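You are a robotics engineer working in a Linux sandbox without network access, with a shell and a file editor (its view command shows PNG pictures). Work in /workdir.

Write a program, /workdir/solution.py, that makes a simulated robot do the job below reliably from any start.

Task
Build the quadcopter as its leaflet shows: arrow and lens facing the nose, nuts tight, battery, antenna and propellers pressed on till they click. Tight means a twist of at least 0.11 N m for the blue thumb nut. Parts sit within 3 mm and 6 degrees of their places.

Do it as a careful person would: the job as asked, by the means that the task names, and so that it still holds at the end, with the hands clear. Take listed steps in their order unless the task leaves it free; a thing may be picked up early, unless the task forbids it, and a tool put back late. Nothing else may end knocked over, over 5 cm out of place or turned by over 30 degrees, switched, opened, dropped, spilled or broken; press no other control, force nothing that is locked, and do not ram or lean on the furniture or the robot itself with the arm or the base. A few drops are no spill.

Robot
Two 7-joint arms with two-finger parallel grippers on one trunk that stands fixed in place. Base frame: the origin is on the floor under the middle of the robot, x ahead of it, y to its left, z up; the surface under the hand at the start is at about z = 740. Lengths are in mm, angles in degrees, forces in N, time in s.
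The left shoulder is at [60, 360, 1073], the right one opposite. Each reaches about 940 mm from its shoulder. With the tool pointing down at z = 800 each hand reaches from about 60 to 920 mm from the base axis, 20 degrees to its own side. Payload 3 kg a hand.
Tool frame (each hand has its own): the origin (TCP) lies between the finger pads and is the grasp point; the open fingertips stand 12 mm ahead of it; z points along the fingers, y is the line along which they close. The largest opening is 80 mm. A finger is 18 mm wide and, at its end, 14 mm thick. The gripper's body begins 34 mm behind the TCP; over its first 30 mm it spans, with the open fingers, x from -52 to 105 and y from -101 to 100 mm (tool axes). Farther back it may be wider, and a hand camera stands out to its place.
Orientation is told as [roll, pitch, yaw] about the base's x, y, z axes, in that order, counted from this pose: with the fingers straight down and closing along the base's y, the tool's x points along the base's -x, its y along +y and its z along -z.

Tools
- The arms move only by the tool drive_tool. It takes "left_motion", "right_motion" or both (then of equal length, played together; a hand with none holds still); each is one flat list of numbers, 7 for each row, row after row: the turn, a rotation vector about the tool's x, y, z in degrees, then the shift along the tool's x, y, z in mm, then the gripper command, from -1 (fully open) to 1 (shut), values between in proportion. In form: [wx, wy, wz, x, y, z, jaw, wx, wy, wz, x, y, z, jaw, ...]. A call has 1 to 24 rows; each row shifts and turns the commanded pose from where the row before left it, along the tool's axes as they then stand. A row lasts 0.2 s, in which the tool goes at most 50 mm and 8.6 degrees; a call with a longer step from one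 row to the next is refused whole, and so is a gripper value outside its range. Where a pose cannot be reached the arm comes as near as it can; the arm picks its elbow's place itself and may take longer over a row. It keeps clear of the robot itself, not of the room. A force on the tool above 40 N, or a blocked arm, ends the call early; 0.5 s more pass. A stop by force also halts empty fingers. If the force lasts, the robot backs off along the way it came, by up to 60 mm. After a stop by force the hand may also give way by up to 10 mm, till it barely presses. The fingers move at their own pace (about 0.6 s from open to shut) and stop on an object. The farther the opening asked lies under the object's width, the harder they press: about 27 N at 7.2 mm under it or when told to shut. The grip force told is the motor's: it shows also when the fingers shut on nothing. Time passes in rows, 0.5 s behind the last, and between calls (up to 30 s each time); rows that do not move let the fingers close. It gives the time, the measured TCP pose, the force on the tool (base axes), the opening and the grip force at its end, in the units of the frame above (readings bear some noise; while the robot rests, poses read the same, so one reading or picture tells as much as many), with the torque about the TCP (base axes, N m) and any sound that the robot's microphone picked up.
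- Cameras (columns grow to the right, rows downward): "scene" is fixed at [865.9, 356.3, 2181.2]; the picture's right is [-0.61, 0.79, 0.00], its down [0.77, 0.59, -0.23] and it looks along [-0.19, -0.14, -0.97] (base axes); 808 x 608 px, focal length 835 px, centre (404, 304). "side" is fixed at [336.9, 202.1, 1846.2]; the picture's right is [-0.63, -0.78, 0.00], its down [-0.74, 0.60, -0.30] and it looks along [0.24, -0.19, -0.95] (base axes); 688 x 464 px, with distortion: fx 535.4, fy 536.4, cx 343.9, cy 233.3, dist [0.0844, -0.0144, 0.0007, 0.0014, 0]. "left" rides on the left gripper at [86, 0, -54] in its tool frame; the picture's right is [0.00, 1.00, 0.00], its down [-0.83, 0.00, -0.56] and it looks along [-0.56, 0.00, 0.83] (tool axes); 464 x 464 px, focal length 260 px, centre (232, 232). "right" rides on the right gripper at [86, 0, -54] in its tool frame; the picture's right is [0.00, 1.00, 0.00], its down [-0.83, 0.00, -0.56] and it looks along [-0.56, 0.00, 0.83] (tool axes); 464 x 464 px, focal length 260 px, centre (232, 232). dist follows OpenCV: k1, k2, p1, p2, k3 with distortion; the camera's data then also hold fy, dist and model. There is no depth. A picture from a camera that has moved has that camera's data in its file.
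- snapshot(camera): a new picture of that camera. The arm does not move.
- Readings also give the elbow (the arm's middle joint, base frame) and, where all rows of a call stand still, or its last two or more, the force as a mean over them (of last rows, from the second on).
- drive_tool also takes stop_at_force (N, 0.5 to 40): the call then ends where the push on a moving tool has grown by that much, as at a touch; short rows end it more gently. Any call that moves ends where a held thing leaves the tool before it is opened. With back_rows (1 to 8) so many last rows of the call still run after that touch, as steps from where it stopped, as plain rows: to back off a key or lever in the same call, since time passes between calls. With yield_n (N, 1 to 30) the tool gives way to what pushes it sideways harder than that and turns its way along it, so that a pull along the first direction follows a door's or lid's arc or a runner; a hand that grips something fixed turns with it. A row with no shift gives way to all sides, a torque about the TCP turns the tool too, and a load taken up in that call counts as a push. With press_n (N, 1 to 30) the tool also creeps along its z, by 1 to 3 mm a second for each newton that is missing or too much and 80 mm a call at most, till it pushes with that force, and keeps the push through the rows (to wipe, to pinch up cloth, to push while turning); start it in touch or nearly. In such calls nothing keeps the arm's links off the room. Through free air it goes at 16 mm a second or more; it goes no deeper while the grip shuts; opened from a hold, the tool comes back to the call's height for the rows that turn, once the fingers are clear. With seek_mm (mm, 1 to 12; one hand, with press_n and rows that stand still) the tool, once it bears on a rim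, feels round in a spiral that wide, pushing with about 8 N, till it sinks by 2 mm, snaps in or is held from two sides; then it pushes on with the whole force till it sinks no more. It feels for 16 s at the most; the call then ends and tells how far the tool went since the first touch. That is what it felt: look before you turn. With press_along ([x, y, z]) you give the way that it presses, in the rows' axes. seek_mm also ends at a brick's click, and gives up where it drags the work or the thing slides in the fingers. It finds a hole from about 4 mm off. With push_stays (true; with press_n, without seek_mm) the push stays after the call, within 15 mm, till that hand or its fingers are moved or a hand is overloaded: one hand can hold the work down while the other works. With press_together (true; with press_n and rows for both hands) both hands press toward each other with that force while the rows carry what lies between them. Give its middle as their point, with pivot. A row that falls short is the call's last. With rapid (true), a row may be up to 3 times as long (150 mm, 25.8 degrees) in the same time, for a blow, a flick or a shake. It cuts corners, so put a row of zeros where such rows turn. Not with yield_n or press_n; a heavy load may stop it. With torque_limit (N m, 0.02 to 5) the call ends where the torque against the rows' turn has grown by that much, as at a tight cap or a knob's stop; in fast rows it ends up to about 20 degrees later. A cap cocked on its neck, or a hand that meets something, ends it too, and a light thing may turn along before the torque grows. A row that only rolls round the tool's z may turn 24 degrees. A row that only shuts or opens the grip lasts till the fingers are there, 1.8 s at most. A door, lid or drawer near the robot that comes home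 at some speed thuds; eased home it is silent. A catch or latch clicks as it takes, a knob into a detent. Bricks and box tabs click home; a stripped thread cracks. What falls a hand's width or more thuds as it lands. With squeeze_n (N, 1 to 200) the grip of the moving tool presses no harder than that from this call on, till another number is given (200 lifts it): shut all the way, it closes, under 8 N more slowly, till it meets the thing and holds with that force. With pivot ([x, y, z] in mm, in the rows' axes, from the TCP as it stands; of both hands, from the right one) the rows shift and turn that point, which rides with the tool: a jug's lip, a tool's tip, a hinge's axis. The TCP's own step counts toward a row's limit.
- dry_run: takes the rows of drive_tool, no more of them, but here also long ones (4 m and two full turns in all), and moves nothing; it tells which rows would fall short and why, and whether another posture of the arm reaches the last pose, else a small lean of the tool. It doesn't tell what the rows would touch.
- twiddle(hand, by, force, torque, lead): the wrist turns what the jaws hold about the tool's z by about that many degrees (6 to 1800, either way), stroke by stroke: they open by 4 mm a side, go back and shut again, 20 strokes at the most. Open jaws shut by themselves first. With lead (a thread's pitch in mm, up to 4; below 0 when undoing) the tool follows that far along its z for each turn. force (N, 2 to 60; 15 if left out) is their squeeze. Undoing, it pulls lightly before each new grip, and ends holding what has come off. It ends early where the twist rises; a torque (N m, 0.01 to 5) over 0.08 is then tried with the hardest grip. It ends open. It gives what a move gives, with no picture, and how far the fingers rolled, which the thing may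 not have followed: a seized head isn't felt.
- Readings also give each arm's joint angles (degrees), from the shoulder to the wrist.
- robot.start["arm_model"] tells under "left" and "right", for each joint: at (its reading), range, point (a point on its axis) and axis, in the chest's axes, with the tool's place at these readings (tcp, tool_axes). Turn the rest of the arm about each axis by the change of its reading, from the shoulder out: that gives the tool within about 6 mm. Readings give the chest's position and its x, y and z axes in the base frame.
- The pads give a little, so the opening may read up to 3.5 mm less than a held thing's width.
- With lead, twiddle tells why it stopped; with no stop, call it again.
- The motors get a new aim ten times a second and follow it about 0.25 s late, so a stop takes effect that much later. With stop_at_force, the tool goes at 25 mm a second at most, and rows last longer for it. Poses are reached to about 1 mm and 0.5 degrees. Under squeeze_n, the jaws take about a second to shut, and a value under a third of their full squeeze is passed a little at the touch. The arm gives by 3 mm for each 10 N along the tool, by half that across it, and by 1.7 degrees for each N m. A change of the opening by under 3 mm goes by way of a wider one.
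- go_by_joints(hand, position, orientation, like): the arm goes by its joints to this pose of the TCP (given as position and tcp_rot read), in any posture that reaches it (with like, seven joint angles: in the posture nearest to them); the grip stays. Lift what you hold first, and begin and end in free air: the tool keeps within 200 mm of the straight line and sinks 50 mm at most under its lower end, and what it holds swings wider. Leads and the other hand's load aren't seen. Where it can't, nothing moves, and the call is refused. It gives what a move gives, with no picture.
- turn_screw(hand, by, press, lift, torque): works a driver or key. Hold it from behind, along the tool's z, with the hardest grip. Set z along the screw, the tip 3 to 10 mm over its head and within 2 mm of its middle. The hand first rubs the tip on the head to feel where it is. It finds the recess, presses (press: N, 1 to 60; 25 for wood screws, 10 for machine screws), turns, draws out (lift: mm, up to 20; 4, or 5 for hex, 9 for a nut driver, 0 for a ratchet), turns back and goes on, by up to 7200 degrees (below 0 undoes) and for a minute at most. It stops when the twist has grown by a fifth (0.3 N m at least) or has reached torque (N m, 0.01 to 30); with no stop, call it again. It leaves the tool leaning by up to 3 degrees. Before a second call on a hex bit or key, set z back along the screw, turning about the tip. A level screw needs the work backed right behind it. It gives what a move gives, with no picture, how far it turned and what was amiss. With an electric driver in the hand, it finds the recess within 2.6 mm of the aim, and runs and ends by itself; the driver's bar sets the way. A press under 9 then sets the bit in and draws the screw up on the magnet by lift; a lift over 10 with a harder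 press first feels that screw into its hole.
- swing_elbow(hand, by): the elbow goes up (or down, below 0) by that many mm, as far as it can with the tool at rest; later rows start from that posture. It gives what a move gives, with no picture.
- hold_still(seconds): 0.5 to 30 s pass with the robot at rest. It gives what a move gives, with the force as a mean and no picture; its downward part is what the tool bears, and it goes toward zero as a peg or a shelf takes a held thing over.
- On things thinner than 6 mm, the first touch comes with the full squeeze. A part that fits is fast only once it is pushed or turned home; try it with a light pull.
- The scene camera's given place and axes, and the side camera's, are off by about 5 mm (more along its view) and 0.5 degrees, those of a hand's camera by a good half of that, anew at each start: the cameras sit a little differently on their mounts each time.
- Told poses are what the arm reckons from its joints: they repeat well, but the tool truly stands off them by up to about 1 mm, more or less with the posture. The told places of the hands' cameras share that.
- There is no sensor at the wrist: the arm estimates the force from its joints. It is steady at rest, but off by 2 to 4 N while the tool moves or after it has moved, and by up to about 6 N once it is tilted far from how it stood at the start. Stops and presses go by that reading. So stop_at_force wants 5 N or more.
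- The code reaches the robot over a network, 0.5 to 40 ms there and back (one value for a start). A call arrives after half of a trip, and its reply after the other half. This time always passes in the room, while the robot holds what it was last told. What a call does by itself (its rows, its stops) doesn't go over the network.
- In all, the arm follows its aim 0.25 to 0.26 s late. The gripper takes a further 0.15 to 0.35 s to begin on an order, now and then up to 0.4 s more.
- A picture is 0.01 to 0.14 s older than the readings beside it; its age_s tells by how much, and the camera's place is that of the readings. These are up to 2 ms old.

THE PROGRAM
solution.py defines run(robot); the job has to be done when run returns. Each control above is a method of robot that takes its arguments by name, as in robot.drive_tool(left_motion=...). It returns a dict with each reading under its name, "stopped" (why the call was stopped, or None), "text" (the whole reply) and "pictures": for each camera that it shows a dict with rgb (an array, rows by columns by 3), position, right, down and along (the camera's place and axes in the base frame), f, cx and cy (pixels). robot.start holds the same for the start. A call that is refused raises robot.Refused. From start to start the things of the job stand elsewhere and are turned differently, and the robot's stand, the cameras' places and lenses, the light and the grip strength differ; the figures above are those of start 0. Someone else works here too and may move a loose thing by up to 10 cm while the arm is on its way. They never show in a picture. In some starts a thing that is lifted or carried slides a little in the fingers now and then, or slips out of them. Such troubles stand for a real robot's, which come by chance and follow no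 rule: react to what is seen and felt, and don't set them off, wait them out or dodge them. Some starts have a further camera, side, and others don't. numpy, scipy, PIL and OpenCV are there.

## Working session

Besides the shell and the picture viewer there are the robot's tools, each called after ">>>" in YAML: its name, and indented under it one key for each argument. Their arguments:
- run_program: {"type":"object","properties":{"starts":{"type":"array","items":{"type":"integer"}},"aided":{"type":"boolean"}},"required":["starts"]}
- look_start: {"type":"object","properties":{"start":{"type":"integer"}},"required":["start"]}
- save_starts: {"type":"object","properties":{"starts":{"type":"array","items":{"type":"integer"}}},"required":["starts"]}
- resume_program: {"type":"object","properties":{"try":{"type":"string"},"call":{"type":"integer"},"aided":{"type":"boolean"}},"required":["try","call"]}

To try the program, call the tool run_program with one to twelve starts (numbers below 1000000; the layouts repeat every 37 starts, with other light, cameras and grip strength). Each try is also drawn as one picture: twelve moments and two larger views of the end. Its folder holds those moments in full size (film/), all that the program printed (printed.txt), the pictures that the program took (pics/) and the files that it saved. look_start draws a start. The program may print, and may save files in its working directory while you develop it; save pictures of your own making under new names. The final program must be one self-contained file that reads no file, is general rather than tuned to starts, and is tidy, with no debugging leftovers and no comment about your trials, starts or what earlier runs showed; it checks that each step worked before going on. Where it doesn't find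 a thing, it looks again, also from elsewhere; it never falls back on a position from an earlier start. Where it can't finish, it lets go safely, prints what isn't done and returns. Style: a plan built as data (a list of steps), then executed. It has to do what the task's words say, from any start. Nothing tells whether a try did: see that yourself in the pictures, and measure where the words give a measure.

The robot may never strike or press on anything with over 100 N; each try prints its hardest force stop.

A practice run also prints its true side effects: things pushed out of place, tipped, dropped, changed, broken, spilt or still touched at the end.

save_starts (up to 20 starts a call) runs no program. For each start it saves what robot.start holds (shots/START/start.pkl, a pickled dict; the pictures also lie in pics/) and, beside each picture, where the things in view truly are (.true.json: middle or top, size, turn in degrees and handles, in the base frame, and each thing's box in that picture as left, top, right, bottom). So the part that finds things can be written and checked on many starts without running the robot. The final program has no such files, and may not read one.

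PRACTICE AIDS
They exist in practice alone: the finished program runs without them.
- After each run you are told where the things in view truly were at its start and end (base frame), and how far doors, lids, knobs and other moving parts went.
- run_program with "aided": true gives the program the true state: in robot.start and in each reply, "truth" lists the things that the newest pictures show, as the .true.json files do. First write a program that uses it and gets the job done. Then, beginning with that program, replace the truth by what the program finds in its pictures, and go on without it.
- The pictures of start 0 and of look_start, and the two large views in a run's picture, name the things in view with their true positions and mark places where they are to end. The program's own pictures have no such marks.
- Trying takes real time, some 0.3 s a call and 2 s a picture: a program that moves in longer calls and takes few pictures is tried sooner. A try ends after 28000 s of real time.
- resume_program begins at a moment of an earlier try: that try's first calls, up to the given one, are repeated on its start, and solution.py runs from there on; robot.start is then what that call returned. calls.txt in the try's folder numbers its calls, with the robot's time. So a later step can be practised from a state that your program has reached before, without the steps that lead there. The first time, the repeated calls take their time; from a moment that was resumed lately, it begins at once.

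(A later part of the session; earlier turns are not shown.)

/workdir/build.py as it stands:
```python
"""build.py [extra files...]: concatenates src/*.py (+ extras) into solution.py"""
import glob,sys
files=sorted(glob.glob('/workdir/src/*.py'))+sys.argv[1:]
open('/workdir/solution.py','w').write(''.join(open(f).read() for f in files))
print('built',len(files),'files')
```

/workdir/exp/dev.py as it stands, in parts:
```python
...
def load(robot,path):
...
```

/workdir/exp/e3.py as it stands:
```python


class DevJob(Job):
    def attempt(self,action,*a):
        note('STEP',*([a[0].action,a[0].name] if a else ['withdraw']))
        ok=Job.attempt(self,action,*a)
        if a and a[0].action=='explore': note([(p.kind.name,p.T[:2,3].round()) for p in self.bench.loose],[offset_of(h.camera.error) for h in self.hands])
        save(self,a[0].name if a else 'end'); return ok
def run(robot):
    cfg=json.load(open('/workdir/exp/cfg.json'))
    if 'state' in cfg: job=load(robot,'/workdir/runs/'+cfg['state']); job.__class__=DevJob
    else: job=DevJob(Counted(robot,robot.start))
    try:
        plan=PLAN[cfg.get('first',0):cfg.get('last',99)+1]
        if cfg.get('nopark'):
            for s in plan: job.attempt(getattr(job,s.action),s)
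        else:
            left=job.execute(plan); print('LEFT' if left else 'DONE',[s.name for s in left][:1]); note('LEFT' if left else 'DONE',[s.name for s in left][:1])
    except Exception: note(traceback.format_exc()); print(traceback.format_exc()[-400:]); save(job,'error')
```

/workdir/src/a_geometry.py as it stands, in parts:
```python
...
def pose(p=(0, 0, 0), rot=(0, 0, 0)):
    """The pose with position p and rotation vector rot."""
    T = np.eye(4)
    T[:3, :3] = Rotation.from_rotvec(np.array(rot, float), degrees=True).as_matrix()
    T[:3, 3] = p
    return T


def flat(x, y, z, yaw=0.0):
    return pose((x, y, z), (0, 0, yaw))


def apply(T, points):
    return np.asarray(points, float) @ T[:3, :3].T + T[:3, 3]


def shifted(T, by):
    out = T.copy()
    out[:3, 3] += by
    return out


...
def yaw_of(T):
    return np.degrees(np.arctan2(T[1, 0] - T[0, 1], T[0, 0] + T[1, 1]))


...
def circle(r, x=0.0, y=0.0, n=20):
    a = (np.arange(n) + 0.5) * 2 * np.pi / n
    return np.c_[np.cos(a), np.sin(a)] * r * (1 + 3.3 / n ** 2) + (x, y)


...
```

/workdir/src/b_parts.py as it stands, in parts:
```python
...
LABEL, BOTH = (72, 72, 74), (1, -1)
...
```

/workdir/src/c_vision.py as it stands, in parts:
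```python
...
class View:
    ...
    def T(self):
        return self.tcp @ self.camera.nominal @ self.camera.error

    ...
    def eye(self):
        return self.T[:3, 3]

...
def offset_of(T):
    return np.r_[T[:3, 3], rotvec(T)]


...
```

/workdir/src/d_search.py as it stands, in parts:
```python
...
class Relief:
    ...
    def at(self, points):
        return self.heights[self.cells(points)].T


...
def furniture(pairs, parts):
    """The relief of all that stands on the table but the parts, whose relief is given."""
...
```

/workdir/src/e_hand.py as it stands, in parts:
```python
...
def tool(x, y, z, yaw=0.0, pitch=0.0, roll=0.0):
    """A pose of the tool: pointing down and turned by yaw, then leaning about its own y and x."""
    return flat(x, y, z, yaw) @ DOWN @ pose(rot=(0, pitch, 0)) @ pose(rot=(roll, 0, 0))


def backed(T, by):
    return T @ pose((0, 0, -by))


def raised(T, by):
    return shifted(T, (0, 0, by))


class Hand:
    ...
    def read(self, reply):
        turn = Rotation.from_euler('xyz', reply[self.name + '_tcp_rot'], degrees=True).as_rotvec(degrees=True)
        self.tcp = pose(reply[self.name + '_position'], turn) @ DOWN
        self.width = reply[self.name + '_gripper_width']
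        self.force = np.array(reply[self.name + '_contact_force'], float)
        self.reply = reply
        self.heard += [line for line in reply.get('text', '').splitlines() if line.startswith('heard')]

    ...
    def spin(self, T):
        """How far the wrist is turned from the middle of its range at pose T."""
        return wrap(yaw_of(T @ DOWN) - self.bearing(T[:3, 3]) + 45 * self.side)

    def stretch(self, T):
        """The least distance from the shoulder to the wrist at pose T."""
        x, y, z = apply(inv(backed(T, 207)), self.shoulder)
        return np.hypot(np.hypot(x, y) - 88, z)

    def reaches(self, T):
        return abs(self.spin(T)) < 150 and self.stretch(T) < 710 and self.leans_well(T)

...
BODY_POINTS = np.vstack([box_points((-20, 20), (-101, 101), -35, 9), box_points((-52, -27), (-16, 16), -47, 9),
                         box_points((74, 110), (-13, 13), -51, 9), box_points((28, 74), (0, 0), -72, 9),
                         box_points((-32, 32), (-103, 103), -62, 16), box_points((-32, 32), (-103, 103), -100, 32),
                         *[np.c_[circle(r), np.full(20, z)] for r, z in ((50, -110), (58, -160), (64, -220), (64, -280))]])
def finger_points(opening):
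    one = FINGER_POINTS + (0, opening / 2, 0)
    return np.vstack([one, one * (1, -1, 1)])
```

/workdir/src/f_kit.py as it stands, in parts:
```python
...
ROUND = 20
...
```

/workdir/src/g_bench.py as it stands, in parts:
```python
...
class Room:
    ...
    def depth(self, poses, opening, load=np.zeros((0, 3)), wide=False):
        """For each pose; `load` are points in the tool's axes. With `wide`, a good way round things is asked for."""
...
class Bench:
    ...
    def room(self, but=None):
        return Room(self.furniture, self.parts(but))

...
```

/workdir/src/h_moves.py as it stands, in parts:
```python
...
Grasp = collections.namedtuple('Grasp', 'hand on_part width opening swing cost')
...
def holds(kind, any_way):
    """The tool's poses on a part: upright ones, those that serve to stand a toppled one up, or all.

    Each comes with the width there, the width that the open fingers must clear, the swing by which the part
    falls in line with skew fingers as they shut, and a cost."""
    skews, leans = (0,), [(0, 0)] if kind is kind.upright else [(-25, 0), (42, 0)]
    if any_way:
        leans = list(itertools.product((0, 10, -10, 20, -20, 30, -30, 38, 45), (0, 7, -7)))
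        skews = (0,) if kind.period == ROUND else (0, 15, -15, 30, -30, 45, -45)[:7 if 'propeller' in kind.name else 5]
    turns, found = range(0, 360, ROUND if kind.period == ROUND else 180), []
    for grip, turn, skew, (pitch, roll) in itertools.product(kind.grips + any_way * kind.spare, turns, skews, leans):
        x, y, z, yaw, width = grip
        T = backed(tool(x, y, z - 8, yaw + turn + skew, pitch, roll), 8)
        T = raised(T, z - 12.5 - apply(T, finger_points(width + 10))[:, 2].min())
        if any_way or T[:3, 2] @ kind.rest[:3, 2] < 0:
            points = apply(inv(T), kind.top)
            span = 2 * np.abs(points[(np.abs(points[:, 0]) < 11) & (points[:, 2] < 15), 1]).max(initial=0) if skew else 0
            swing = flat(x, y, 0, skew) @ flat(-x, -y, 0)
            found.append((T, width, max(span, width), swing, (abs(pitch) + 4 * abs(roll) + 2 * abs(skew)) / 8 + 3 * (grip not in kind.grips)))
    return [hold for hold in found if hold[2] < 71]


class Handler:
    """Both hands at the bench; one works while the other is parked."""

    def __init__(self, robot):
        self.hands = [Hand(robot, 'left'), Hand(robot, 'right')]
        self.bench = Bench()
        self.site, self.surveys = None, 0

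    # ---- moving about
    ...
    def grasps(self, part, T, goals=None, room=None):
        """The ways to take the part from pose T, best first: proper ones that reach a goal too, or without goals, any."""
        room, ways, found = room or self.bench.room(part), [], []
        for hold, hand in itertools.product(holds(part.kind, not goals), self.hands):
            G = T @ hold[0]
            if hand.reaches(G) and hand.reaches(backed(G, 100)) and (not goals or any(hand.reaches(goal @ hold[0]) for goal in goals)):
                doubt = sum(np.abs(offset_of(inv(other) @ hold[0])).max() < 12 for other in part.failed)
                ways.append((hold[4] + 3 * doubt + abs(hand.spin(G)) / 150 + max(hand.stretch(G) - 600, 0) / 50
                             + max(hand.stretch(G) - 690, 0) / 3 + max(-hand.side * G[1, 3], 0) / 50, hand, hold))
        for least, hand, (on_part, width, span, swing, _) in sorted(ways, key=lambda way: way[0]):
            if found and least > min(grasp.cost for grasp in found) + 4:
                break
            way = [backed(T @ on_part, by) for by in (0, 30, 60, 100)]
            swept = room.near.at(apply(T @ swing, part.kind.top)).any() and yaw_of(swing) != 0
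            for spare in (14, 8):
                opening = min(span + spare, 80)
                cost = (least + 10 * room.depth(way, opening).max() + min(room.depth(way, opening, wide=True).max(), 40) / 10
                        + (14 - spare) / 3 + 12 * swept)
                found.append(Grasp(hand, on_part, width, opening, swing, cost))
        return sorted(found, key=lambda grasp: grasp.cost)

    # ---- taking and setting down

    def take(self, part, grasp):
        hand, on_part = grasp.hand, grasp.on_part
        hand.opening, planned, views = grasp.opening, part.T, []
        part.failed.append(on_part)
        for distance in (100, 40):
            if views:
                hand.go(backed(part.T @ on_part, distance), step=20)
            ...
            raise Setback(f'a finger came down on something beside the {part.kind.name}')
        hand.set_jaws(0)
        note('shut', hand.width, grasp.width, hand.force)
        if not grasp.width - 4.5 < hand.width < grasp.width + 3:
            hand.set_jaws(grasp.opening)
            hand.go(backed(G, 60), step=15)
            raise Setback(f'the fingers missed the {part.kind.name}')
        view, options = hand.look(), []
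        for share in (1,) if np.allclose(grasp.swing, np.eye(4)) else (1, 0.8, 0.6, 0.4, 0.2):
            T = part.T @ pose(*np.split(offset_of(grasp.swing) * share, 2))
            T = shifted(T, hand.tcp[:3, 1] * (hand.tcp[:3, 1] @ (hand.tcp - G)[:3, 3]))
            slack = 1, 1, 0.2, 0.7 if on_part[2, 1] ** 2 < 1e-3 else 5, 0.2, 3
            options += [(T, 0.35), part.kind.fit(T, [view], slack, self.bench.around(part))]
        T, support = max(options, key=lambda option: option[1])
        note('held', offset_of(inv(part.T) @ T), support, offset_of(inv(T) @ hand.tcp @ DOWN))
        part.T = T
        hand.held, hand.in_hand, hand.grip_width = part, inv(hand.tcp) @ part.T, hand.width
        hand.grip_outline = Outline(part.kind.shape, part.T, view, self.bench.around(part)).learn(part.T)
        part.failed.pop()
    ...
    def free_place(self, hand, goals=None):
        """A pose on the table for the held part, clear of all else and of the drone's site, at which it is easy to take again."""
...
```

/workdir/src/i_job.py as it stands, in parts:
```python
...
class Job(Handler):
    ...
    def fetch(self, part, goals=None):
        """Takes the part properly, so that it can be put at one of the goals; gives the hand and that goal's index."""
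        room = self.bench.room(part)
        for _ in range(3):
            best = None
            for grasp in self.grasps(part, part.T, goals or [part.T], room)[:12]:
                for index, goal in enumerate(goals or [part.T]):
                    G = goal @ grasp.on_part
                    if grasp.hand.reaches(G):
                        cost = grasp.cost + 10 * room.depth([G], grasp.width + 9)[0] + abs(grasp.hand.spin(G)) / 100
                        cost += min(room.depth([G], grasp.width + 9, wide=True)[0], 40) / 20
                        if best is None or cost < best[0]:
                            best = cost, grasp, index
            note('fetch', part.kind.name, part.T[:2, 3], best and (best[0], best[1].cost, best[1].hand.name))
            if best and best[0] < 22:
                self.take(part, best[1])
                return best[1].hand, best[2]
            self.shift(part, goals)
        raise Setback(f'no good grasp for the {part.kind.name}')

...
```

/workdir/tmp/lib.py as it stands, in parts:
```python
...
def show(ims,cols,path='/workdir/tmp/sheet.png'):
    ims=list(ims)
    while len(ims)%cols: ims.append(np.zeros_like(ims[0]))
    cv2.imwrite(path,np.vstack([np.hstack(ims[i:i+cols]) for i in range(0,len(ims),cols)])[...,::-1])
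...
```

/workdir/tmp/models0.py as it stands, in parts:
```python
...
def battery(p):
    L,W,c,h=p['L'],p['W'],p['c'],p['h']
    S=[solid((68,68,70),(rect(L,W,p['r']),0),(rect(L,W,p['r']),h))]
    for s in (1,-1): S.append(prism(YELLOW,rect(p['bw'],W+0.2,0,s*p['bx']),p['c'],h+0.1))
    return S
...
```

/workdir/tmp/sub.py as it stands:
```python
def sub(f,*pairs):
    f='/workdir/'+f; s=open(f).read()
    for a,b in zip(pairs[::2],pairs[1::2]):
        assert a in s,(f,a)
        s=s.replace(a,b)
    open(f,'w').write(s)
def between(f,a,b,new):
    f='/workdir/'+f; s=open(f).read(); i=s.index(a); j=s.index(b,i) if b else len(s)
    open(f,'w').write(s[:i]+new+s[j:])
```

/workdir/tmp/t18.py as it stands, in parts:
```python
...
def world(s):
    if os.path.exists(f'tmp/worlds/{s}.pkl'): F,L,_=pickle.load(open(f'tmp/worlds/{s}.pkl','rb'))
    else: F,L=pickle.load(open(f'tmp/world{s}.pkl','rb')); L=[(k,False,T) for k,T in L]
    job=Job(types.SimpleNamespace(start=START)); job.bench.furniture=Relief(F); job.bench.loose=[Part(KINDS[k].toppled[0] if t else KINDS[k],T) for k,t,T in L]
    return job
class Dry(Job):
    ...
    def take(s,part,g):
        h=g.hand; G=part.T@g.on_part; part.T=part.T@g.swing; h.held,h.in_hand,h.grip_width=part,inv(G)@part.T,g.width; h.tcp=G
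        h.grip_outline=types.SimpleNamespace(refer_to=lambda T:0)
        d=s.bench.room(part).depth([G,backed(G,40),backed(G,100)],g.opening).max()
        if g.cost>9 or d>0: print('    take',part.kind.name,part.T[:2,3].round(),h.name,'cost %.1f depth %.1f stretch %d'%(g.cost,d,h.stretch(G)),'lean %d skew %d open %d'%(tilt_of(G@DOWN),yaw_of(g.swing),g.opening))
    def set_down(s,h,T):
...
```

```bash
cd /workdir
cat > tmp/t19.py <<'E'
exec(open('tmp/t18.py').read().split("for s in sys.argv")[0])
ims=[]
for s,name,xy in ((16,'flight controller',(899,197)),(25,'battery',(932,-317))):
    im=cv2.imread(f'/workdir/shots/{s}/pics/000_scene.png')[...,::-1]; c=json.load(open(f'/workdir/shots/{s}/pics/000_scene.json'))
    R=np.array([c['right'],c['down'],c['along']]); Y,X=np.meshgrid(xy[1]+np.arange(150,-150,-.6),xy[0]+np.arange(150,-150,-.6)); P=np.dstack([X,Y,0*X+742]); L=(P-c['position'])@R.T
    m=(L[...,:2]/L[...,2:]*c['f']+(c['cx'],c['cy'])).astype(np.float32); ims.append(cv2.remap(np.ascontiguousarray(im),m,None,cv2.INTER_CUBIC))
    job=world(s); H=job.bench.furniture.at(P); o=cv2.applyColorMap(np.clip(H,0,255).astype(np.uint8),cv2.COLORMAP_TURBO)[...,::-1].copy()
    def px(p): return np.c_[(xy[1]+150-p[:,1])/.6,(xy[0]+150-p[:,0])/.6].astype(int)
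    for p in job.bench.loose:
        for q in px(apply(p.T,p.kind.top)): cv2.circle(o,tuple(map(int,q)),1,(255,255,255),-1)
    part=min(job.bench.loose,key=lambda p:np.linalg.norm(p.T[:2,3]-xy)); g=job.grasps(part,part.T)[0]; G=part.T@g.on_part
    for q in px(apply(G,np.vstack([finger_points(g.opening),BODY_POINTS]))): cv2.circle(o,tuple(map(int,q)),2,(255,0,255),-1)
    ims.append(o); print(yaw_of(part.T),g.cost)
show(ims,2)
E
python tmp/t19.py
```

```text
-162.542186521901 268.1511059783161
141.96797345213517 1727.02125518485
```

View /workdir/tmp/sheet.png

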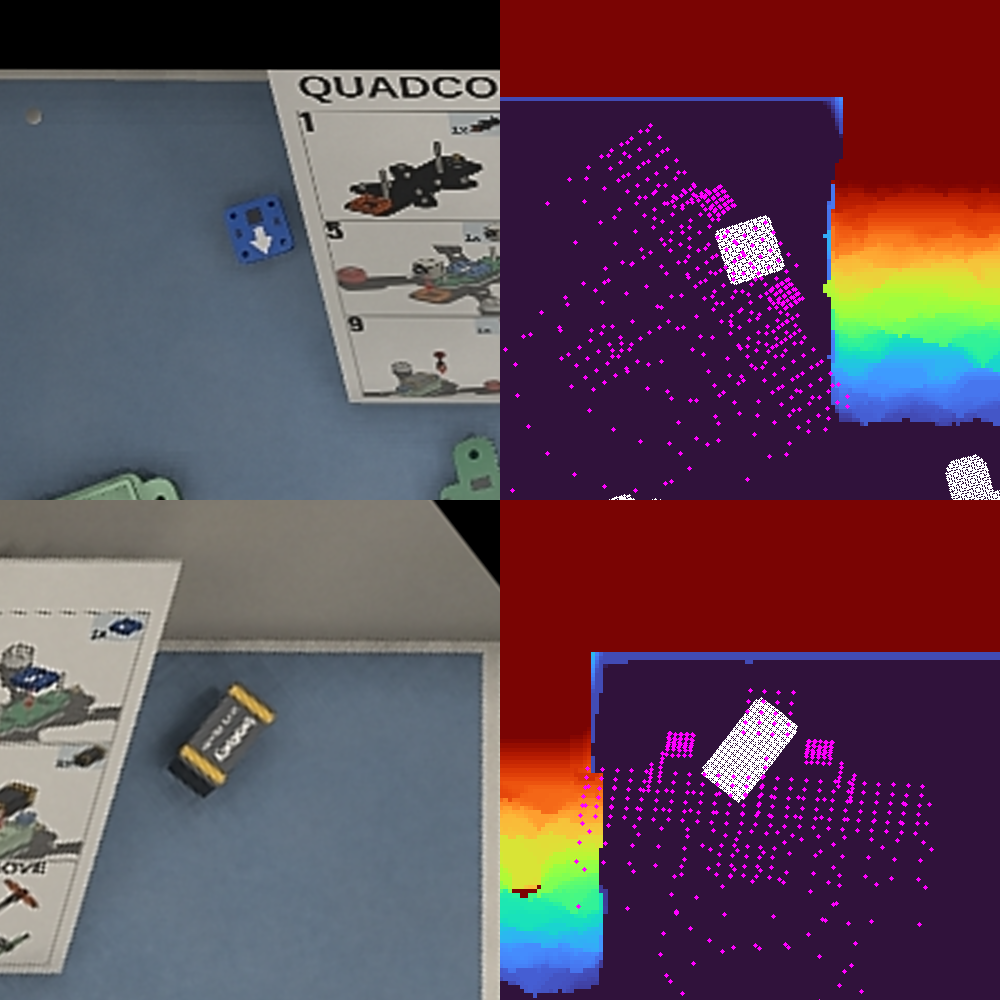

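```bash
cd /workdir && cat > tmp/ed.py <<'E'
exec(open('tmp/sub.py').read())
between('src/h_moves.py',"    Each comes with the width there","class Handler",'''    Each comes with a cost, the width there, the width that the open fingers must clear, and the swing by which
    the part falls in line with fingers that are skew or off its middle as they shut. The cheapest comes first."""
    skews, leans = (0,), [(0, 0)] if kind is kind.upright else [(-25, 0), (42, 0)]
    if any_way:
        leans = list(itertools.product((0, 10, -10, 20, -20, 30, -30, 38, 45), (0, 7, -7)))
        skews = (0,) if kind.period == ROUND else (0, 15, -15, 30, -30, 45, -45)[:7 if 'propeller' in kind.name else 5]
    turns, found = range(0, 360, ROUND if kind.period == ROUND else 180), []
    for grip, turn, skew, (pitch, roll) in itertools.product(kind.grips + any_way * kind.spare, turns, skews, leans):
        x, y, z, yaw, width = grip
        T = backed(tool(x, y, z - 8, yaw + turn + skew, pitch, roll), 8)
        T = raised(T, z - 12.5 - apply(T, finger_points(width + 10))[:, 2].min())
        points = apply(inv(T), kind.top)
        span = max(width, 2 * np.abs(points[(np.abs(points[:, 0]) < 11) & (points[:, 2] < 15), 1]).max(initial=0) * bool(skew))
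        swing = flat(x, y, 0, skew) @ flat(-x, -y, 0)
        cost = (abs(pitch) + 4 * abs(roll) + 2 * abs(skew)) / 8 + 3 * (grip not in kind.grips)
        if span < 71 and (any_way or T[:3, 2] @ kind.rest[:3, 2] < 0):
            found.append((cost, T, width, span, swing))
        if span < 56 and any_way and roll == x == y == 0 and kind.shape.high[2] < 30:
            found += [(cost + 4, shifted(T, by), width, 70, shifted(swing, by)) for by in np.outer(BOTH, T[:3, 1]) * (70 - span) / 2]
    return sorted(found, key=lambda hold: hold[0])


''')
between('src/h_moves.py',"        room, ways, found = room or","    # ---- taking and setting",'''        room, found, bound = room or self.bench.room(part), [], np.inf
        for (effort, on_part, width, span, swing), hand in itertools.product(holds(part.kind, not goals), self.hands):
            if effort > bound:
                break
            G = T @ on_part
            if not (hand.reaches(G) and hand.reaches(backed(G, 100))) or goals and not any(hand.reaches(goal @ on_part) for goal in goals):
                continue
            least = (effort + 3 * sum(np.abs(offset_of(inv(other) @ on_part)).max() < 12 for other in part.failed)
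                     + np.interp(abs(hand.spin(G)), (0, 150, 170), (0, 1, 4)) + np.interp(hand.stretch(G), (600, 690, 710), (0, 2, 9))
                     + max(-hand.side * G[1, 3], 0) / 50)
            if least < bound:
                way = [backed(G, by) for by in (0, 30, 60, 100)]
                least += 12 * (not np.allclose(swing, np.eye(4)) and room.near.at(apply(T @ swing, part.kind.top)).any())
                for spare in (14, 8):
                    opening = min(span + spare, 80)
                    cost = (least + (14 - spare) / 3 + 10 * room.depth(way, opening).max()
                            + min(room.depth(way, opening, wide=True).max(), 40) / 10)
                    found.append(Grasp(hand, on_part, width, opening, swing, cost))
                    bound = min(bound, cost + 4)
        return sorted(found, key=lambda grasp: grasp.cost)

''')
between('src/h_moves.py',"        for share in (1,) if","            T = shifted(T, hand.tcp",'''        middle = apply(on_part, (0, 0, 8))
        for share in (0, 0.2, 0.4, 0.6, 0.8)[:5 if yaw_of(grasp.swing) else 1]:
            T = part.T @ pose(middle, (0, 0, -share * yaw_of(grasp.swing))) @ pose(-middle) @ grasp.swing
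''')
sub('src/e_hand.py',"abs(self.spin(T)) < 150 and","abs(self.spin(T)) < 170 and")
sub('src/i_job.py',"+ abs(grasp.hand.spin(G)) / 100","+ np.interp(abs(grasp.hand.spin(G)), (0, 150, 170), (0, 1.5, 5))")
sub('tmp/t18.py',"yaw_of(g.swing),g.opening))","yaw_of(g.swing),g.opening),g.swing[:2,3].round(),round(h.spin(G)))","g.cost>9","g.cost>12.5")
E
python tmp/ed.py; (python tmp/t18.py 0 1 2 3 4 5 6 7 8 > tmp/o1.txt 2>&1 &) ; python tmp/t18.py 9 10 13 14 15 16 21 25 2>&1; sleep 15; cat tmp/o1.txt
```

```text
9 17
    site [450.   0.] moves 6 cpu 6
10 17
    down antenna [ 600. -120.] depth 0.0 True lean 62 [ 0.77  0.45 -0.45]
    take orange propeller [ 627. -333.] right cost 13.7 depth 0.2 stretch 634 lean 29 skew 0 open 30 [0. 0.] -39
    site [430.  10.] moves 4 cpu 4
13 17
    site [440.   0.] moves 4 cpu 3
14 17
    take flight controller [919. 336.] left cost 17.4 depth 0.0 stretch 704 lean 30 skew 0 open 48 [0. 0.] 7
    take green propeller [ 940. -223.] right cost 26.7 depth 0.0 stretch 688 lean 45 skew 45 open 53 [  8. -21.] 130
    down green propeller [ 680. -120.] depth 0.0 True lean 44 [ 0.61  0.35 -0.71]
    site [530.  80.] moves 6 cpu 4
15 17
    site [400. -70.] moves 5 cpu 4
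16 17
    take flight controller [899. 197.] left cost 268.3 depth 24.3 stretch 704 lean 30 skew 15 open 55 [0. 0.] 0
    take battery [ 884. -337.] right cost 17.0 depth 0.0 stretch 685 lean 30 skew -15 open 57 [0. 0.] 12
    site [360.  70.] moves 4 cpu 3
21 17
    take orange propeller [ 905. -304.] right cost 40.4 depth 0.0 stretch 662 lean 45 skew 29 open 38 [-4. 14.] 166
    down orange propeller [540. -20.] depth 0.0 True lean 45 [ 0.55  0.46 -0.7 ]
    site [350.  90.] moves 6 cpu 4
25 17
    take battery [ 932. -317.] right cost 29.3 depth 0.0 stretch 701 lean 45 skew -15 open 78 [0. 0.] 166
    down battery [580. -60.] depth 0.0 True lean 45 [ 0.7  -0.12 -0.7 ]
    site [380.  10.] moves 4 cpu 3
0 17
    site [370.  80.] moves 3 cpu 4
1 17
    site [460.  50.] moves 6 cpu 4
2 17
    site [ 340. -140.] moves 2 cpu 3
3 17
    take green propeller [ 812. -270.] right cost 13.3 depth 0.0 stretch 570 lean 44 skew 0 open 30 [0. 0.] 109
    down green propeller [580. -60.] depth 0.0 True lean 44 [ 0.61 -0.35 -0.71]
    site [360.  70.] moves 3 cpu 4
4 17
    take canopy [860. 403.] left cost 15.1 depth 0.0 stretch 695 lean 30 skew 0 open 79 [0. 0.] 128
    site [530.  10.] moves 8 cpu 5
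5 17
    take orange propeller [ 781. -165.] right cost 16.9 depth 0.0 stretch 618 lean 20 skew -29 open 54 [0. 0.] -15
    site [440.   0.] moves 6 cpu 5
6 17
    take antenna [ 867. -260.] right cost 17.0 depth 0.0 stretch 692 lean 21 skew 15 open 30 [ 1. -6.] -60
    down antenna [ 520. -220.] depth 0.0 True lean 62 [ 0.77 -0.45 -0.45]
    take green propeller [781. -65.] right cost 25.4 depth 0.0 stretch 614 lean 38 skew -29 open 45 [0. 0.] 159
    site [440.   0.] moves 10 cpu 6
7 17
    take canopy [897. 198.] left cost 12.9 depth 0.0 stretch 691 lean 30 skew 0 open 79 [0. 0.] 13
    site [340. -20.] moves 7 cpu 4
8 17
    site [410.   0.] moves 4 cpu 3
```

```bash
cd /workdir && echo '{}' > exp/cfg.json; python build.py exp/dev.py exp/e3.py && python -m pyflakes solution.py 2>&1 | head
cat > tmp/rep.py <<'E'
import sys,glob,re
for d in sorted(glob.glob(f'/workdir/runs/{sys.argv[1]}_start*'),key=lambda d:int(d.split('start')[1])):
    if len(sys.argv)>2 and d.split('start')[1] not in sys.argv[2:]: continue
    print('==',d.split('/')[-1]); step=''; low=0; L=open(d+'/log.txt').read().splitlines()
    for l in L:
        w=l.split('] ',1)[1] if '] ' in l else l
        if w.startswith('STEP'): step=w[5:]; low=0
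        if w.startswith('lower'): low+=1
        if w.startswith(('SETBACK','SLID','DONE','LEFT','Traceback')) or (w.startswith('lower') and low>1): print('  ',l.split(']')[0]+']',step,'|',w[-230:] if w.startswith('Trace') else w[:150])
E
```

```text
built 11 files
python3.13: No module named pyflakes
```

>>> run_program:
  starts: [6,10,14,16,21,25]
  aided: true

```text
start 6: the program ran to its end; ended at 1167 s after 777 calls; force stops 0; side effects: none; picture: runs/028_start6/film.png
truly, at the start (base frame, mm): carbon frame middle [647.0, 64.0, 766.0], turned -86.0 degrees; red motor arm middle [605.0, 230.0, 760.0], turned 2.0 degrees; silver motor arm middle [675.0, 461.0, 760.0], turned -52.0 degrees; red motor arm middle [473.0, 11.0, 760.0], turned 95.0 degrees; silver motor arm middle [591.0, 178.0, 760.0], turned -1.0 degrees; green power board middle [726.0, 232.0, 748.0], turned -14.0 degrees; blue flight controller middle [763.0, 495.0, 744.0], turned 81.0 degrees; white camera middle [780.0, 111.0, 754.0], turned -27.0 degrees; green canopy middle [846.0, 377.0, 750.0], turned 124.0 degrees; orange propeller middle [793.0, -240.0, 746.0], turned -86.0 degrees; green propeller middle [583.0, -136.0, 745.0], turned -129.0 degrees; orange propeller middle [677.0, -153.0, 745.0], turned 9.0 degrees; green propeller middle [781.0, -65.0, 745.0], turned 3.0 degrees; blue thumb nut middle [665.0, -324.0, 746.0], turned -92.0 degrees; blue thumb nut middle [730.0, -124.0, 746.0], turned -125.0 degrees; yellow banded battery middle [545.0, -292.0, 753.0], turned -141.0 degrees
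truly, at the end (base frame, mm): carbon frame middle [506.0, -11.0, 766.0], turned 42.0 degrees; red motor arm middle [507.0, 64.0, 760.0], turned 89.0 degrees; silver motor arm middle [431.0, -6.0, 760.0], turned 177.0 degrees; red motor arm middle [501.0, -84.0, 760.0], turned -92.0 degrees; silver motor arm middle [579.0, -13.0, 760.0], turned -1.0 degrees; green power board middle [504.0, -10.0, 760.0], turned 42.0 degrees; blue flight controller middle [504.0, -10.0, 764.0], turned -138.0 degrees; white camera middle [555.0, -66.0, 758.0], turned 42.0 degrees; green canopy middle [504.0, -10.0, 770.0], turned -138.0 degrees; orange propeller middle [509.0, 110.0, 777.0], turned 89.0 degrees; green propeller middle [385.0, -3.0, 777.0], turned 176.0 degrees; orange propeller middle [500.0, -130.0, 777.0], turned -91.0 degrees; green propeller middle [624.0, -14.0, 777.0], turned -1.0 degrees; blue thumb nut middle [475.0, 23.0, 781.0], turned -80.0 degrees; blue thumb nut middle [534.0, -43.0, 781.0], turned -64.0 degrees; yellow banded battery middle [504.0, -10.0, 788.0], turned -138.0 degrees
Setback: the antenna did not stay where it was laid
Setback: the green propeller is not where it was
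DONE []

start 10: the program ran to its end; ended at 161 s after 177 calls; force stops 0; side effects: none; picture: runs/028_start10/film.png
truly, at the start (base frame, mm): carbon frame middle [562.0, -4.0, 766.0], turned 84.0 degrees; red motor arm middle [540.0, 151.0, 760.0], turned 142.0 degrees; silver motor arm middle [593.0, 412.0, 760.0], turned -13.0 degrees; red motor arm middle [780.0, 478.0, 760.0], turned -39.0 degrees; silver motor arm middle [578.0, 296.0, 760.0], turned 120.0 degrees; green power board middle [648.0, 141.0, 748.0], turned -176.0 degrees; blue flight controller middle [778.0, 369.0, 744.0], turned 100.0 degrees; white camera middle [887.0, -285.0, 754.0], turned -101.0 degrees; green canopy middle [757.0, 274.0, 750.0], turned -131.0 degrees; orange propeller middle [627.0, -332.0, 745.0], turned -80.0 degrees; green propeller middle [582.0, -251.0, 745.0], turned -90.0 degrees; orange propeller middle [427.0, -154.0, 745.0], turned -96.0 degrees; green propeller middle [731.0, -51.0, 745.0], turned 64.0 degrees; blue thumb nut middle [728.0, -130.0, 746.0], turned -172.0 degrees; blue thumb nut middle [640.0, -162.0, 746.0], turned 179.0 degrees; yellow banded battery middle [782.0, -183.0, 753.0], turned -106.0 degrees
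truly, at the end (base frame, mm): carbon frame middle [562.0, -4.0, 766.0], turned 84.0 degrees; red motor arm middle [540.0, 151.0, 760.0], turned 142.0 degrees; silver motor arm middle [593.0, 412.0, 760.0], turned -13.0 degrees; red motor arm middle [780.0, 478.0, 760.0], turned -39.0 degrees; silver motor arm middle [578.0, 296.0, 760.0], turned 120.0 degrees; green power board middle [648.0, 141.0, 748.0], turned -176.0 degrees; blue flight controller middle [778.0, 369.0, 744.0], turned 100.0 degrees; white camera middle [887.0, -285.0, 754.0], turned -101.0 degrees; green canopy middle [757.0, 274.0, 750.0], turned -131.0 degrees; orange propeller middle [627.0, -332.0, 745.0], turned -80.0 degrees; green propeller middle [582.0, -251.0, 745.0], turned -90.0 degrees; orange propeller middle [427.0, -154.0, 745.0], turned -96.0 degrees; green propeller middle [731.0, -51.0, 745.0], turned 64.0 degrees; blue thumb nut middle [728.0, -130.0, 746.0], turned -172.0 degrees; blue thumb nut middle [640.0, -162.0, 746.0], turned 179.0 degrees; yellow banded battery middle [782.0, -183.0, 753.0], turned -106.0 degrees
Setback: the frame is not to be seen
Setback: the frame is not to be seen
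Setback: the frame is not to be seen
Setback: the frame is not to be seen
Setback: the frame is not to be seen
Setback: the frame is not to be seen
Setback: the frame is not to be seen
LEFT ['bench']

start 14: the program ran to its end; ended at 1085 s after 768 calls; force stops 0; side effects: none; picture: runs/028_start14/film.png
truly, at the start (base frame, mm): carbon frame middle [589.0, 37.0, 766.0], turned 175.0 degrees; red motor arm middle [553.0, 193.0, 760.0], turned -18.0 degrees; silver motor arm middle [707.0, 246.0, 760.0], turned -61.0 degrees; red motor arm middle [796.0, 130.0, 760.0], turned 164.0 degrees; silver motor arm middle [683.0, 467.0, 760.0], turned -60.0 degrees; green power board middle [749.0, 45.0, 748.0], turned -80.0 degrees; blue flight controller middle [919.0, 335.0, 744.0], turned -41.0 degrees; white camera middle [539.0, -108.0, 754.0], turned -79.0 degrees; green canopy middle [803.0, 320.0, 750.0], turned 168.0 degrees; orange propeller middle [674.0, -93.0, 745.0], turned 78.0 degrees; green propeller middle [930.0, -242.0, 745.0], turned 50.0 degrees; orange propeller middle [609.0, -397.0, 745.0], turned 91.0 degrees; green propeller middle [642.0, -297.0, 745.0], turned -23.0 degrees; blue thumb nut middle [826.0, -253.0, 746.0], turned -150.0 degrees; blue thumb nut middle [585.0, -181.0, 746.0], turned 138.0 degrees; yellow banded battery middle [815.0, -70.0, 753.0], turned -116.0 degrees
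truly, at the end (base frame, mm): carbon frame middle [477.0, -123.0, 766.0], turned 46.0 degrees; red motor arm middle [477.0, -196.0, 760.0], turned -87.0 degrees; silver motor arm middle [550.0, -119.0, 760.0], turned 3.0 degrees; red motor arm middle [473.0, -47.0, 760.0], turned 92.0 degrees; silver motor arm middle [401.0, -122.0, 760.0], turned -180.0 degrees; green power board middle [475.0, -121.0, 760.0], turned 46.0 degrees; blue flight controller middle [474.0, -122.0, 764.0], turned -134.0 degrees; white camera middle [529.0, -174.0, 758.0], turned 46.0 degrees; green canopy middle [475.0, -121.0, 770.0], turned 46.0 degrees; orange propeller middle [479.0, -241.0, 777.0], turned 93.0 degrees; green propeller middle [930.0, -242.0, 745.0], turned 50.0 degrees; orange propeller middle [611.0, -392.0, 748.0], turned -180.0 degrees; green propeller middle [595.0, -117.0, 777.0], turned 3.0 degrees; blue thumb nut middle [444.0, -90.0, 781.0], turned -17.0 degrees; blue thumb nut middle [507.0, -152.0, 781.0], turned -15.0 degrees; yellow banded battery middle [475.0, -121.0, 788.0], turned -134.0 degrees
Setback: the flight controller did not stay where it was laid
Setback: the fingers missed the orange propeller
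Setback: the orange propeller is not where it was
Setback: no orange propeller is to be seen
Setback: no orange propeller is to be seen
Setback: no orange propeller is to be seen
Setback: no orange propeller is to be seen
Setback: no orange propeller is to be seen
Setback: no orange propeller is to be seen
LEFT ['rear left propeller']

start 16: the program ran to its end; ended at 1000 s after 636 calls; force stops 0; side effects: none; picture: runs/028_start16/film.png
truly, at the start (base frame, mm): carbon frame middle [662.0, -66.0, 766.0], turned -90.0 degrees; red motor arm middle [568.0, 136.0, 760.0], turned 38.0 degrees; silver motor arm middle [397.0, -45.0, 760.0], turned 92.0 degrees; red motor arm middle [601.0, 309.0, 760.0], turned 136.0 degrees; silver motor arm middle [584.0, 25.0, 760.0], turned -178.0 degrees; green power board middle [722.0, 56.0, 748.0], turned -75.0 degrees; blue flight controller middle [899.0, 197.0, 744.0], turned -72.0 degrees; white camera middle [676.0, -216.0, 754.0], turned 65.0 degrees; green canopy middle [721.0, 295.0, 750.0], turned 21.0 degrees; orange propeller middle [668.0, -312.0, 745.0], turned 89.0 degrees; green propeller middle [653.0, -168.0, 745.0], turned 89.0 degrees; orange propeller middle [419.0, -295.0, 745.0], turned -76.0 degrees; green propeller middle [492.0, -419.0, 745.0], turned -99.0 degrees; blue thumb nut middle [799.0, -469.0, 746.0], turned 119.0 degrees; blue thumb nut middle [543.0, -251.0, 746.0], turned 62.0 degrees; yellow banded battery middle [882.0, -336.0, 753.0], turned -15.0 degrees
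truly, at the end (base frame, mm): carbon frame middle [348.0, 127.0, 766.0], turned -74.0 degrees; red motor arm middle [285.0, 162.0, 760.0], turned 153.0 degrees; silver motor arm middle [316.0, 62.0, 760.0], turned -117.0 degrees; red motor arm middle [416.0, 93.0, 760.0], turned -27.0 degrees; silver motor arm middle [385.0, 193.0, 760.0], turned 62.0 degrees; green power board middle [350.0, 128.0, 760.0], turned 106.0 degrees; blue flight controller middle [350.0, 128.0, 764.0], turned -74.0 degrees; white camera middle [278.0, 107.0, 758.0], turned -74.0 degrees; green canopy middle [350.0, 128.0, 770.0], turned 106.0 degrees; orange propeller middle [457.0, 72.0, 777.0], turned 153.0 degrees; green propeller middle [295.0, 21.0, 777.0], turned -117.0 degrees; orange propeller middle [244.0, 183.0, 777.0], turned -28.0 degrees; green propeller middle [407.0, 233.0, 777.0], turned 62.0 degrees; blue thumb nut middle [393.0, 140.0, 781.0], turned 21.0 degrees; blue thumb nut middle [308.0, 115.0, 781.0], turned 81.0 degrees; yellow banded battery middle [350.0, 128.0, 788.0], turned -74.0 degrees
Setback: the right hand was stopped on its way: stopped in row 20 (right hand): the held thing left the tool; the commanded pose is now the measured one
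Setback: the canopy is not where it was
Setback: not at its place: power board
DONE []

start 21: the program ran to its end; ended at 3673 s after 2127 calls; force stops 0; side effects: none; picture: runs/028_start21/film.png
truly, at the start (base frame, mm): carbon frame middle [616.0, -69.0, 766.0], turned -90.0 degrees; red motor arm middle [627.0, 66.0, 760.0], turned 105.0 degrees; silver motor arm middle [565.0, 171.0, 760.0], turned 5.0 degrees; red motor arm middle [725.0, 395.0, 760.0], turned -12.0 degrees; silver motor arm middle [756.0, -79.0, 760.0], turned 91.0 degrees; green power board middle [707.0, 109.0, 748.0], turned -2.0 degrees; blue flight controller middle [524.0, 278.0, 744.0], turned 99.0 degrees; white camera middle [808.0, -362.0, 754.0], turned -173.0 degrees; green canopy middle [770.0, 262.0, 750.0], turned -165.0 degrees; orange propeller middle [648.0, -215.0, 745.0], turned 180.0 degrees; green propeller middle [452.0, -48.0, 745.0], turned -46.0 degrees; orange propeller middle [910.0, -319.0, 745.0], turned -90.0 degrees; green propeller middle [429.0, -407.0, 745.0], turned 124.0 degrees; blue thumb nut middle [664.0, -322.0, 746.0], turned 160.0 degrees; blue thumb nut middle [753.0, -303.0, 746.0], turned 44.0 degrees; yellow banded battery middle [582.0, -259.0, 753.0], turned 47.0 degrees
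truly, at the end (base frame, mm): carbon frame middle [460.0, 78.0, 766.0], turned -113.0 degrees; red motor arm middle [432.0, 145.0, 760.0], turned 115.0 degrees; silver motor arm middle [394.0, 47.0, 760.0], turned -155.0 degrees; red motor arm middle [491.0, 9.0, 760.0], turned -66.0 degrees; silver motor arm middle [530.0, 106.0, 760.0], turned 24.0 degrees; green power board middle [462.0, 77.0, 760.0], turned -113.0 degrees; blue flight controller middle [462.0, 77.0, 764.0], turned 67.0 degrees; white camera middle [393.0, 105.0, 758.0], turned -113.0 degrees; green canopy middle [462.0, 77.0, 770.0], turned 67.0 degrees; orange propeller middle [648.0, -215.0, 745.0], turned 180.0 degrees; green propeller middle [326.0, -84.0, 745.0], turned 63.0 degrees; orange propeller middle [910.0, -319.0, 745.0], turned -90.0 degrees; green propeller middle [429.0, -407.0, 745.0], turned 124.0 degrees; blue thumb nut middle [421.0, 94.0, 781.0], turned 92.0 degrees; blue thumb nut middle [503.0, 60.0, 781.0], turned -161.0 degrees; yellow banded battery middle [582.0, -259.0, 753.0], turned 47.0 degrees
Setback: the frame is not to be seen
Setback: the rear nut does not come tight
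Setback: the rear nut does not come tight
Setback: the rear nut does not come tight
Setback: the rear nut does not come tight
Setback: the rear nut does not come tight
Setback: the rear nut does not come tight
Setback: the rear nut does not come tight
Setback: the rear nut does not come tight
Setback: the rear nut does not come tight
LEFT ['rear nut']

start 25: the program ran to its end; ended at 867 s after 537 calls; force stops 0; side effects: none; picture: runs/028_start25/film.png
truly, at the start (base frame, mm): carbon frame middle [471.0, -38.0, 766.0], turned 6.0 degrees; red motor arm middle [650.0, 263.0, 760.0], turned 57.0 degrees; silver motor arm middle [797.0, 381.0, 760.0], turned 8.0 degrees; red motor arm middle [383.0, 253.0, 760.0], turned 29.0 degrees; silver motor arm middle [481.0, 149.0, 760.0], turned -85.0 degrees; green power board middle [598.0, -56.0, 748.0], turned 10.0 degrees; blue flight controller middle [569.0, 140.0, 744.0], turned 174.0 degrees; white camera middle [473.0, -508.0, 754.0], turned -169.0 degrees; green canopy middle [830.0, 266.0, 750.0], turned 74.0 degrees; orange propeller middle [604.0, -157.0, 745.0], turned -77.0 degrees; green propeller middle [448.0, -218.0, 745.0], turned 20.0 degrees; orange propeller middle [476.0, -371.0, 745.0], turned 57.0 degrees; green propeller middle [641.0, -312.0, 745.0], turned -154.0 degrees; blue thumb nut middle [731.0, -186.0, 746.0], turned -149.0 degrees; blue thumb nut middle [717.0, -492.0, 746.0], turned -126.0 degrees; yellow banded battery middle [932.0, -317.0, 753.0], turned 51.0 degrees
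truly, at the end (base frame, mm): carbon frame middle [392.0, 59.0, 766.0], turned -130.0 degrees; red motor arm middle [401.0, -16.0, 760.0], turned -84.0 degrees; silver motor arm middle [467.0, 64.0, 760.0], turned 5.0 degrees; red motor arm middle [386.0, 132.0, 760.0], turned 97.0 degrees; silver motor arm middle [319.0, 50.0, 760.0], turned -173.0 degrees; green power board middle [393.0, 59.0, 760.0], turned -130.0 degrees; blue flight controller middle [393.0, 59.0, 764.0], turned 50.0 degrees; white camera middle [336.0, 107.0, 758.0], turned -130.0 degrees; green canopy middle [393.0, 59.0, 770.0], turned -130.0 degrees; orange propeller middle [604.0, -157.0, 745.0], turned -77.0 degrees; green propeller middle [448.0, -218.0, 745.0], turned 20.0 degrees; orange propeller middle [476.0, -371.0, 745.0], turned 57.0 degrees; green propeller middle [641.0, -312.0, 745.0], turned -154.0 degrees; blue thumb nut middle [360.0, 86.0, 781.0], turned 143.0 degrees; blue thumb nut middle [427.0, 30.0, 781.0], turned 28.0 degrees; yellow banded battery middle [932.0, -316.0, 753.0], turned 51.0 degrees
Setback: the fingers missed the battery
Setback: the fingers missed the battery
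Setback: the fingers missed the battery
Setback: the fingers missed the battery
Setback: the fingers missed the battery
Setback: the fingers missed the battery
Setback: the fingers missed the battery
LEFT ['battery']
```

```bash
cd /workdir; python tmp/rep.py 028
```

```text
== 028_start6
   [172 244s] lay rear right arm | SLID [ 0.06 0.04 -0.02 0.01 0.06 0.28]
   [343 484s] screw front nut | lower [ 0.18 0.15 4.05 -0.04 -0.11 -0.35] [-1.5 0.6 0.5] True []
   [411 595s] screw rear nut | lower [ 0.91 -0.27 13.71 -0.07 -0.13 0.14] [-1.1 1.4 -0.3] True []
   [421 608s] screw rear nut | lower [ 1.3 0.72 3.98 -0.08 -0.21 0.09] [-2.4 -0.5 0. ] True []
   [422 608s] screw rear nut | SLID [-0.05 0.06 0.5 0.41 -0.07 0. ]
   [608 933s] click antenna | SETBACK the antenna did not stay where it was laid
   [619 949s] click antenna | SLID [ 0.46 -0.29 0.89 -0.11 -1.52 -0.22]
   [641 979s] click antenna | SLID [ 0. 0.1 -0.06 0.71 0.25 -0.01]
   [649 991s] click front right propeller | SETBACK the green propeller is not where it was
   [777 1166s] withdraw | DONE []
== 028_start10
   [25 15s] explore bench | SETBACK the frame is not to be seen
   [50 37s] explore bench | SETBACK the frame is not to be seen
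   [75 60s] explore bench | SETBACK the frame is not to be seen
   [100 82s] explore bench | SETBACK the frame is not to be seen
   [125 104s] explore bench | SETBACK the frame is not to be seen
   [150 126s] explore bench | SETBACK the frame is not to be seen
   [175 148s] explore bench | SETBACK the frame is not to be seen
   [177 161s] withdraw | LEFT ['bench']
== 028_start14
   [73 112s] lay front right arm | SLID [-0.07 -0.04 0.11 -0.02 -0.11 0.23]
   [199 289s] lay flight controller | SETBACK the flight controller did not stay where it was laid
   [294 428s] screw front nut | lower [ 0.11 0.2 14.13 0.22 0.08 0.05] [-0.6 3.2 0.1] True []
   [304 439s] screw front nut | lower [ 0.58 0.72 14.19 -0.43 -0.19 -0.15] [0.4 1. 1.2] True []
   [313 449s] screw front nut | lower [-0.54 0.36 14.16 0.24 -0.06 -0.06] [1. 2.2 0.3] True []
   [323 462s] screw front nut | lower [ 0.35 1.03 4.26 -0.14 -0.06 -0.02] [0.4 1.2 1.7] True []
   [324 462s] screw front nut | SLID [-0.29 -0.3 0.3 -1.6 1.14 -0.02]
   [553 850s] click antenna | SLID [-0.03 0.18 0.03 1.11 -0.36 0. ]
   [566 870s] click front right propeller | SETBACK the fingers missed the orange propeller
   [616 939s] click rear left propeller | SETBACK the orange propeller is not where it was
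   [641 957s] click rear left propeller | SETBACK no orange propeller is to be seen
   [666 981s] click rear left propeller | SETBACK no orange propeller is to be seen
   [691 1004s] click rear left propeller | SETBACK no orange propeller is to be seen
   [716 1026s] click rear left propeller | SETBACK no orange propeller is to be seen
   [741 1049s] click rear left propeller | SETBACK no orange propeller is to be seen
   [766 1072s] click rear left propeller | SETBACK no orange propeller is to be seen
   [768 1085s] withdraw | LEFT ['rear left propeller']
== 028_start16
   [69 119s] lay front right arm | SLID [-0.04 -0.02 -0.01 0. -0.02 -0.11]
   [74 126s] lay front right arm | SLID [-0. -0.04 0.01 -0.05 0.05 -0.11]
   [153 240s] lay rear right arm | SLID [ 0.37 0.01 0.5 0.01 -4.12 -0.21]
   [237 365s] lay camera | SETBACK the right hand was stopped on its way: stopped in row 20 (right hand): the held thing left the tool; the commanded pose is now the measured on
   [282 422s] lay camera | lower [-0.01 -0.14 8.72 -0.17 0.11 -0.14] [ 1.6 -1.3 1.4] True []
   [290 431s] lay camera | lower [ 1.26 0.11 0.09 -0.12 0.05 0.01] [2.6 1.1 1.7] True []
   [303 451s] lay canopy | SETBACK the canopy is not where it was
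   [315 472s] lay canopy | SLID [-0.24 -0.05 2.97 -0.23 -0.1 -0.11]
   [347 522s] screw front nut | SLID [ 0.25 0.09 0.09 0.2 -0.58 -0. ]
   [398 623s] screw rear nut | SLID [-0.1 -0.05 0.36 -0.16 0.23 0. ]
   [404 631s] screw rear nut | SLID [ 0.15 0.33 -0.15 1.56 -0.47 -0.01]
   [538 853s] click antenna | SLID [ 0.01 0.13 -0.05 1.45 -0.18 -0. ]
   [559 881s] click front right propeller | SLID [-0.08 -0.15 0.01 -0.88 0.3 0.03]
   [631 986s] inspect quadcopter | SETBACK not at its place: power board
   [636 1000s] withdraw | DONE []
== 028_start21
   [25 16s] explore bench | SETBACK the frame is not to be seen
   [94 137s] lay front right arm | SLID [-0.03 -0. -0.02 0. 0.01 0.21]
   [120 172s] lay front left arm | SLID [ 0.18 0.03 -0.12 0.01 0.04 0.3 ]
   [296 408s] lay camera | SLID [ 0.42 0.02 -0.13 -0.07 -1.05 -0.21]
   [310 426s] lay camera | lower [ 0.14 -0.27 8.18 0.38 0.09 -0.05] [ 2.8 0. -0.5] True []
   [321 440s] lay camera | lower [ 0.39 -0.54 0.4 -0.17 0.1 0.01] [ 2.2 -3.1 2.6] False []
   [434 628s] screw rear nut | lower [ 0.5 0.67 14.42 0.09 0.07 -0.26] [ 0.8 -1.3 -1. ] True []
   [442 638s] screw rear nut | lower [ 0.48 -0.11 3.57 -0.07 -0.22 -0.15] [ 0.7 0.2 -0.6] True []
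   [649 1017s] tighten rear nut | SETBACK the rear nut does not come tight
   [820 1344s] tighten rear nut | SETBACK the rear nut does not come tight
   [1105 1853s] tighten rear nut | SETBACK the rear nut does not come tight
   [1275 2148s] tighten rear nut | SETBACK the rear nut does not come tight
   [1445 2466s] tighten rear nut | SETBACK the rear nut does not come tight
   [1615 2762s] tighten rear nut | SETBACK the rear nut does not come tight
   [1785 3061s] tighten rear nut | SETBACK the rear nut does not come tight
   [1955 3365s] tighten rear nut | SETBACK the rear nut does not come tight
   [2125 3664s] tighten rear nut | SETBACK the rear nut does not come tight
   [2127 3673s] withdraw | LEFT ['rear nut']
== 028_start25
   [114 173s] lay rear left arm | SLID [ 0.02 -0. -0. 0.04 0.02 0.12]
   [120 181s] lay rear left arm | SLID [ 0. -0.02 -0. 0.03 -0.04 0.19]
   [135 205s] lay rear right arm | SLID [ 0.23 0.02 -0.11 -0.04 0. -0.24]
   [155 233s] lay rear right arm | SLID [-0. -0.01 -0.02 -0.01 -0.02 -0.11]
   [166 248s] lay rear right arm | lower [ 0.38 0.01 -0.04 -0.12 0.08 -0.01] [0.3 1.1 1.1] True []
   [167 248s] lay rear right arm | SLID [-0.01 0.03 -0.01 0.03 0.05 -0.15]
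   [239 356s] lay camera | SLID [ 0.72 -0.02 1.33 0.17 9.35 -0.65]
   [481 787s] click battery | SETBACK the fingers missed the battery
   [490 799s] click battery | SETBACK the fingers missed the battery
   [499 811s] click battery | SETBACK the fingers missed the battery
   [508 822s] click battery | SETBACK the fingers missed the battery
   [517 834s] click battery | SETBACK the fingers missed the battery
   [526 846s] click battery | SETBACK the fingers missed the battery
   [535 858s] click battery | SETBACK the fingers missed the battery
   [537 867s] withdraw | LEFT ['battery']
```

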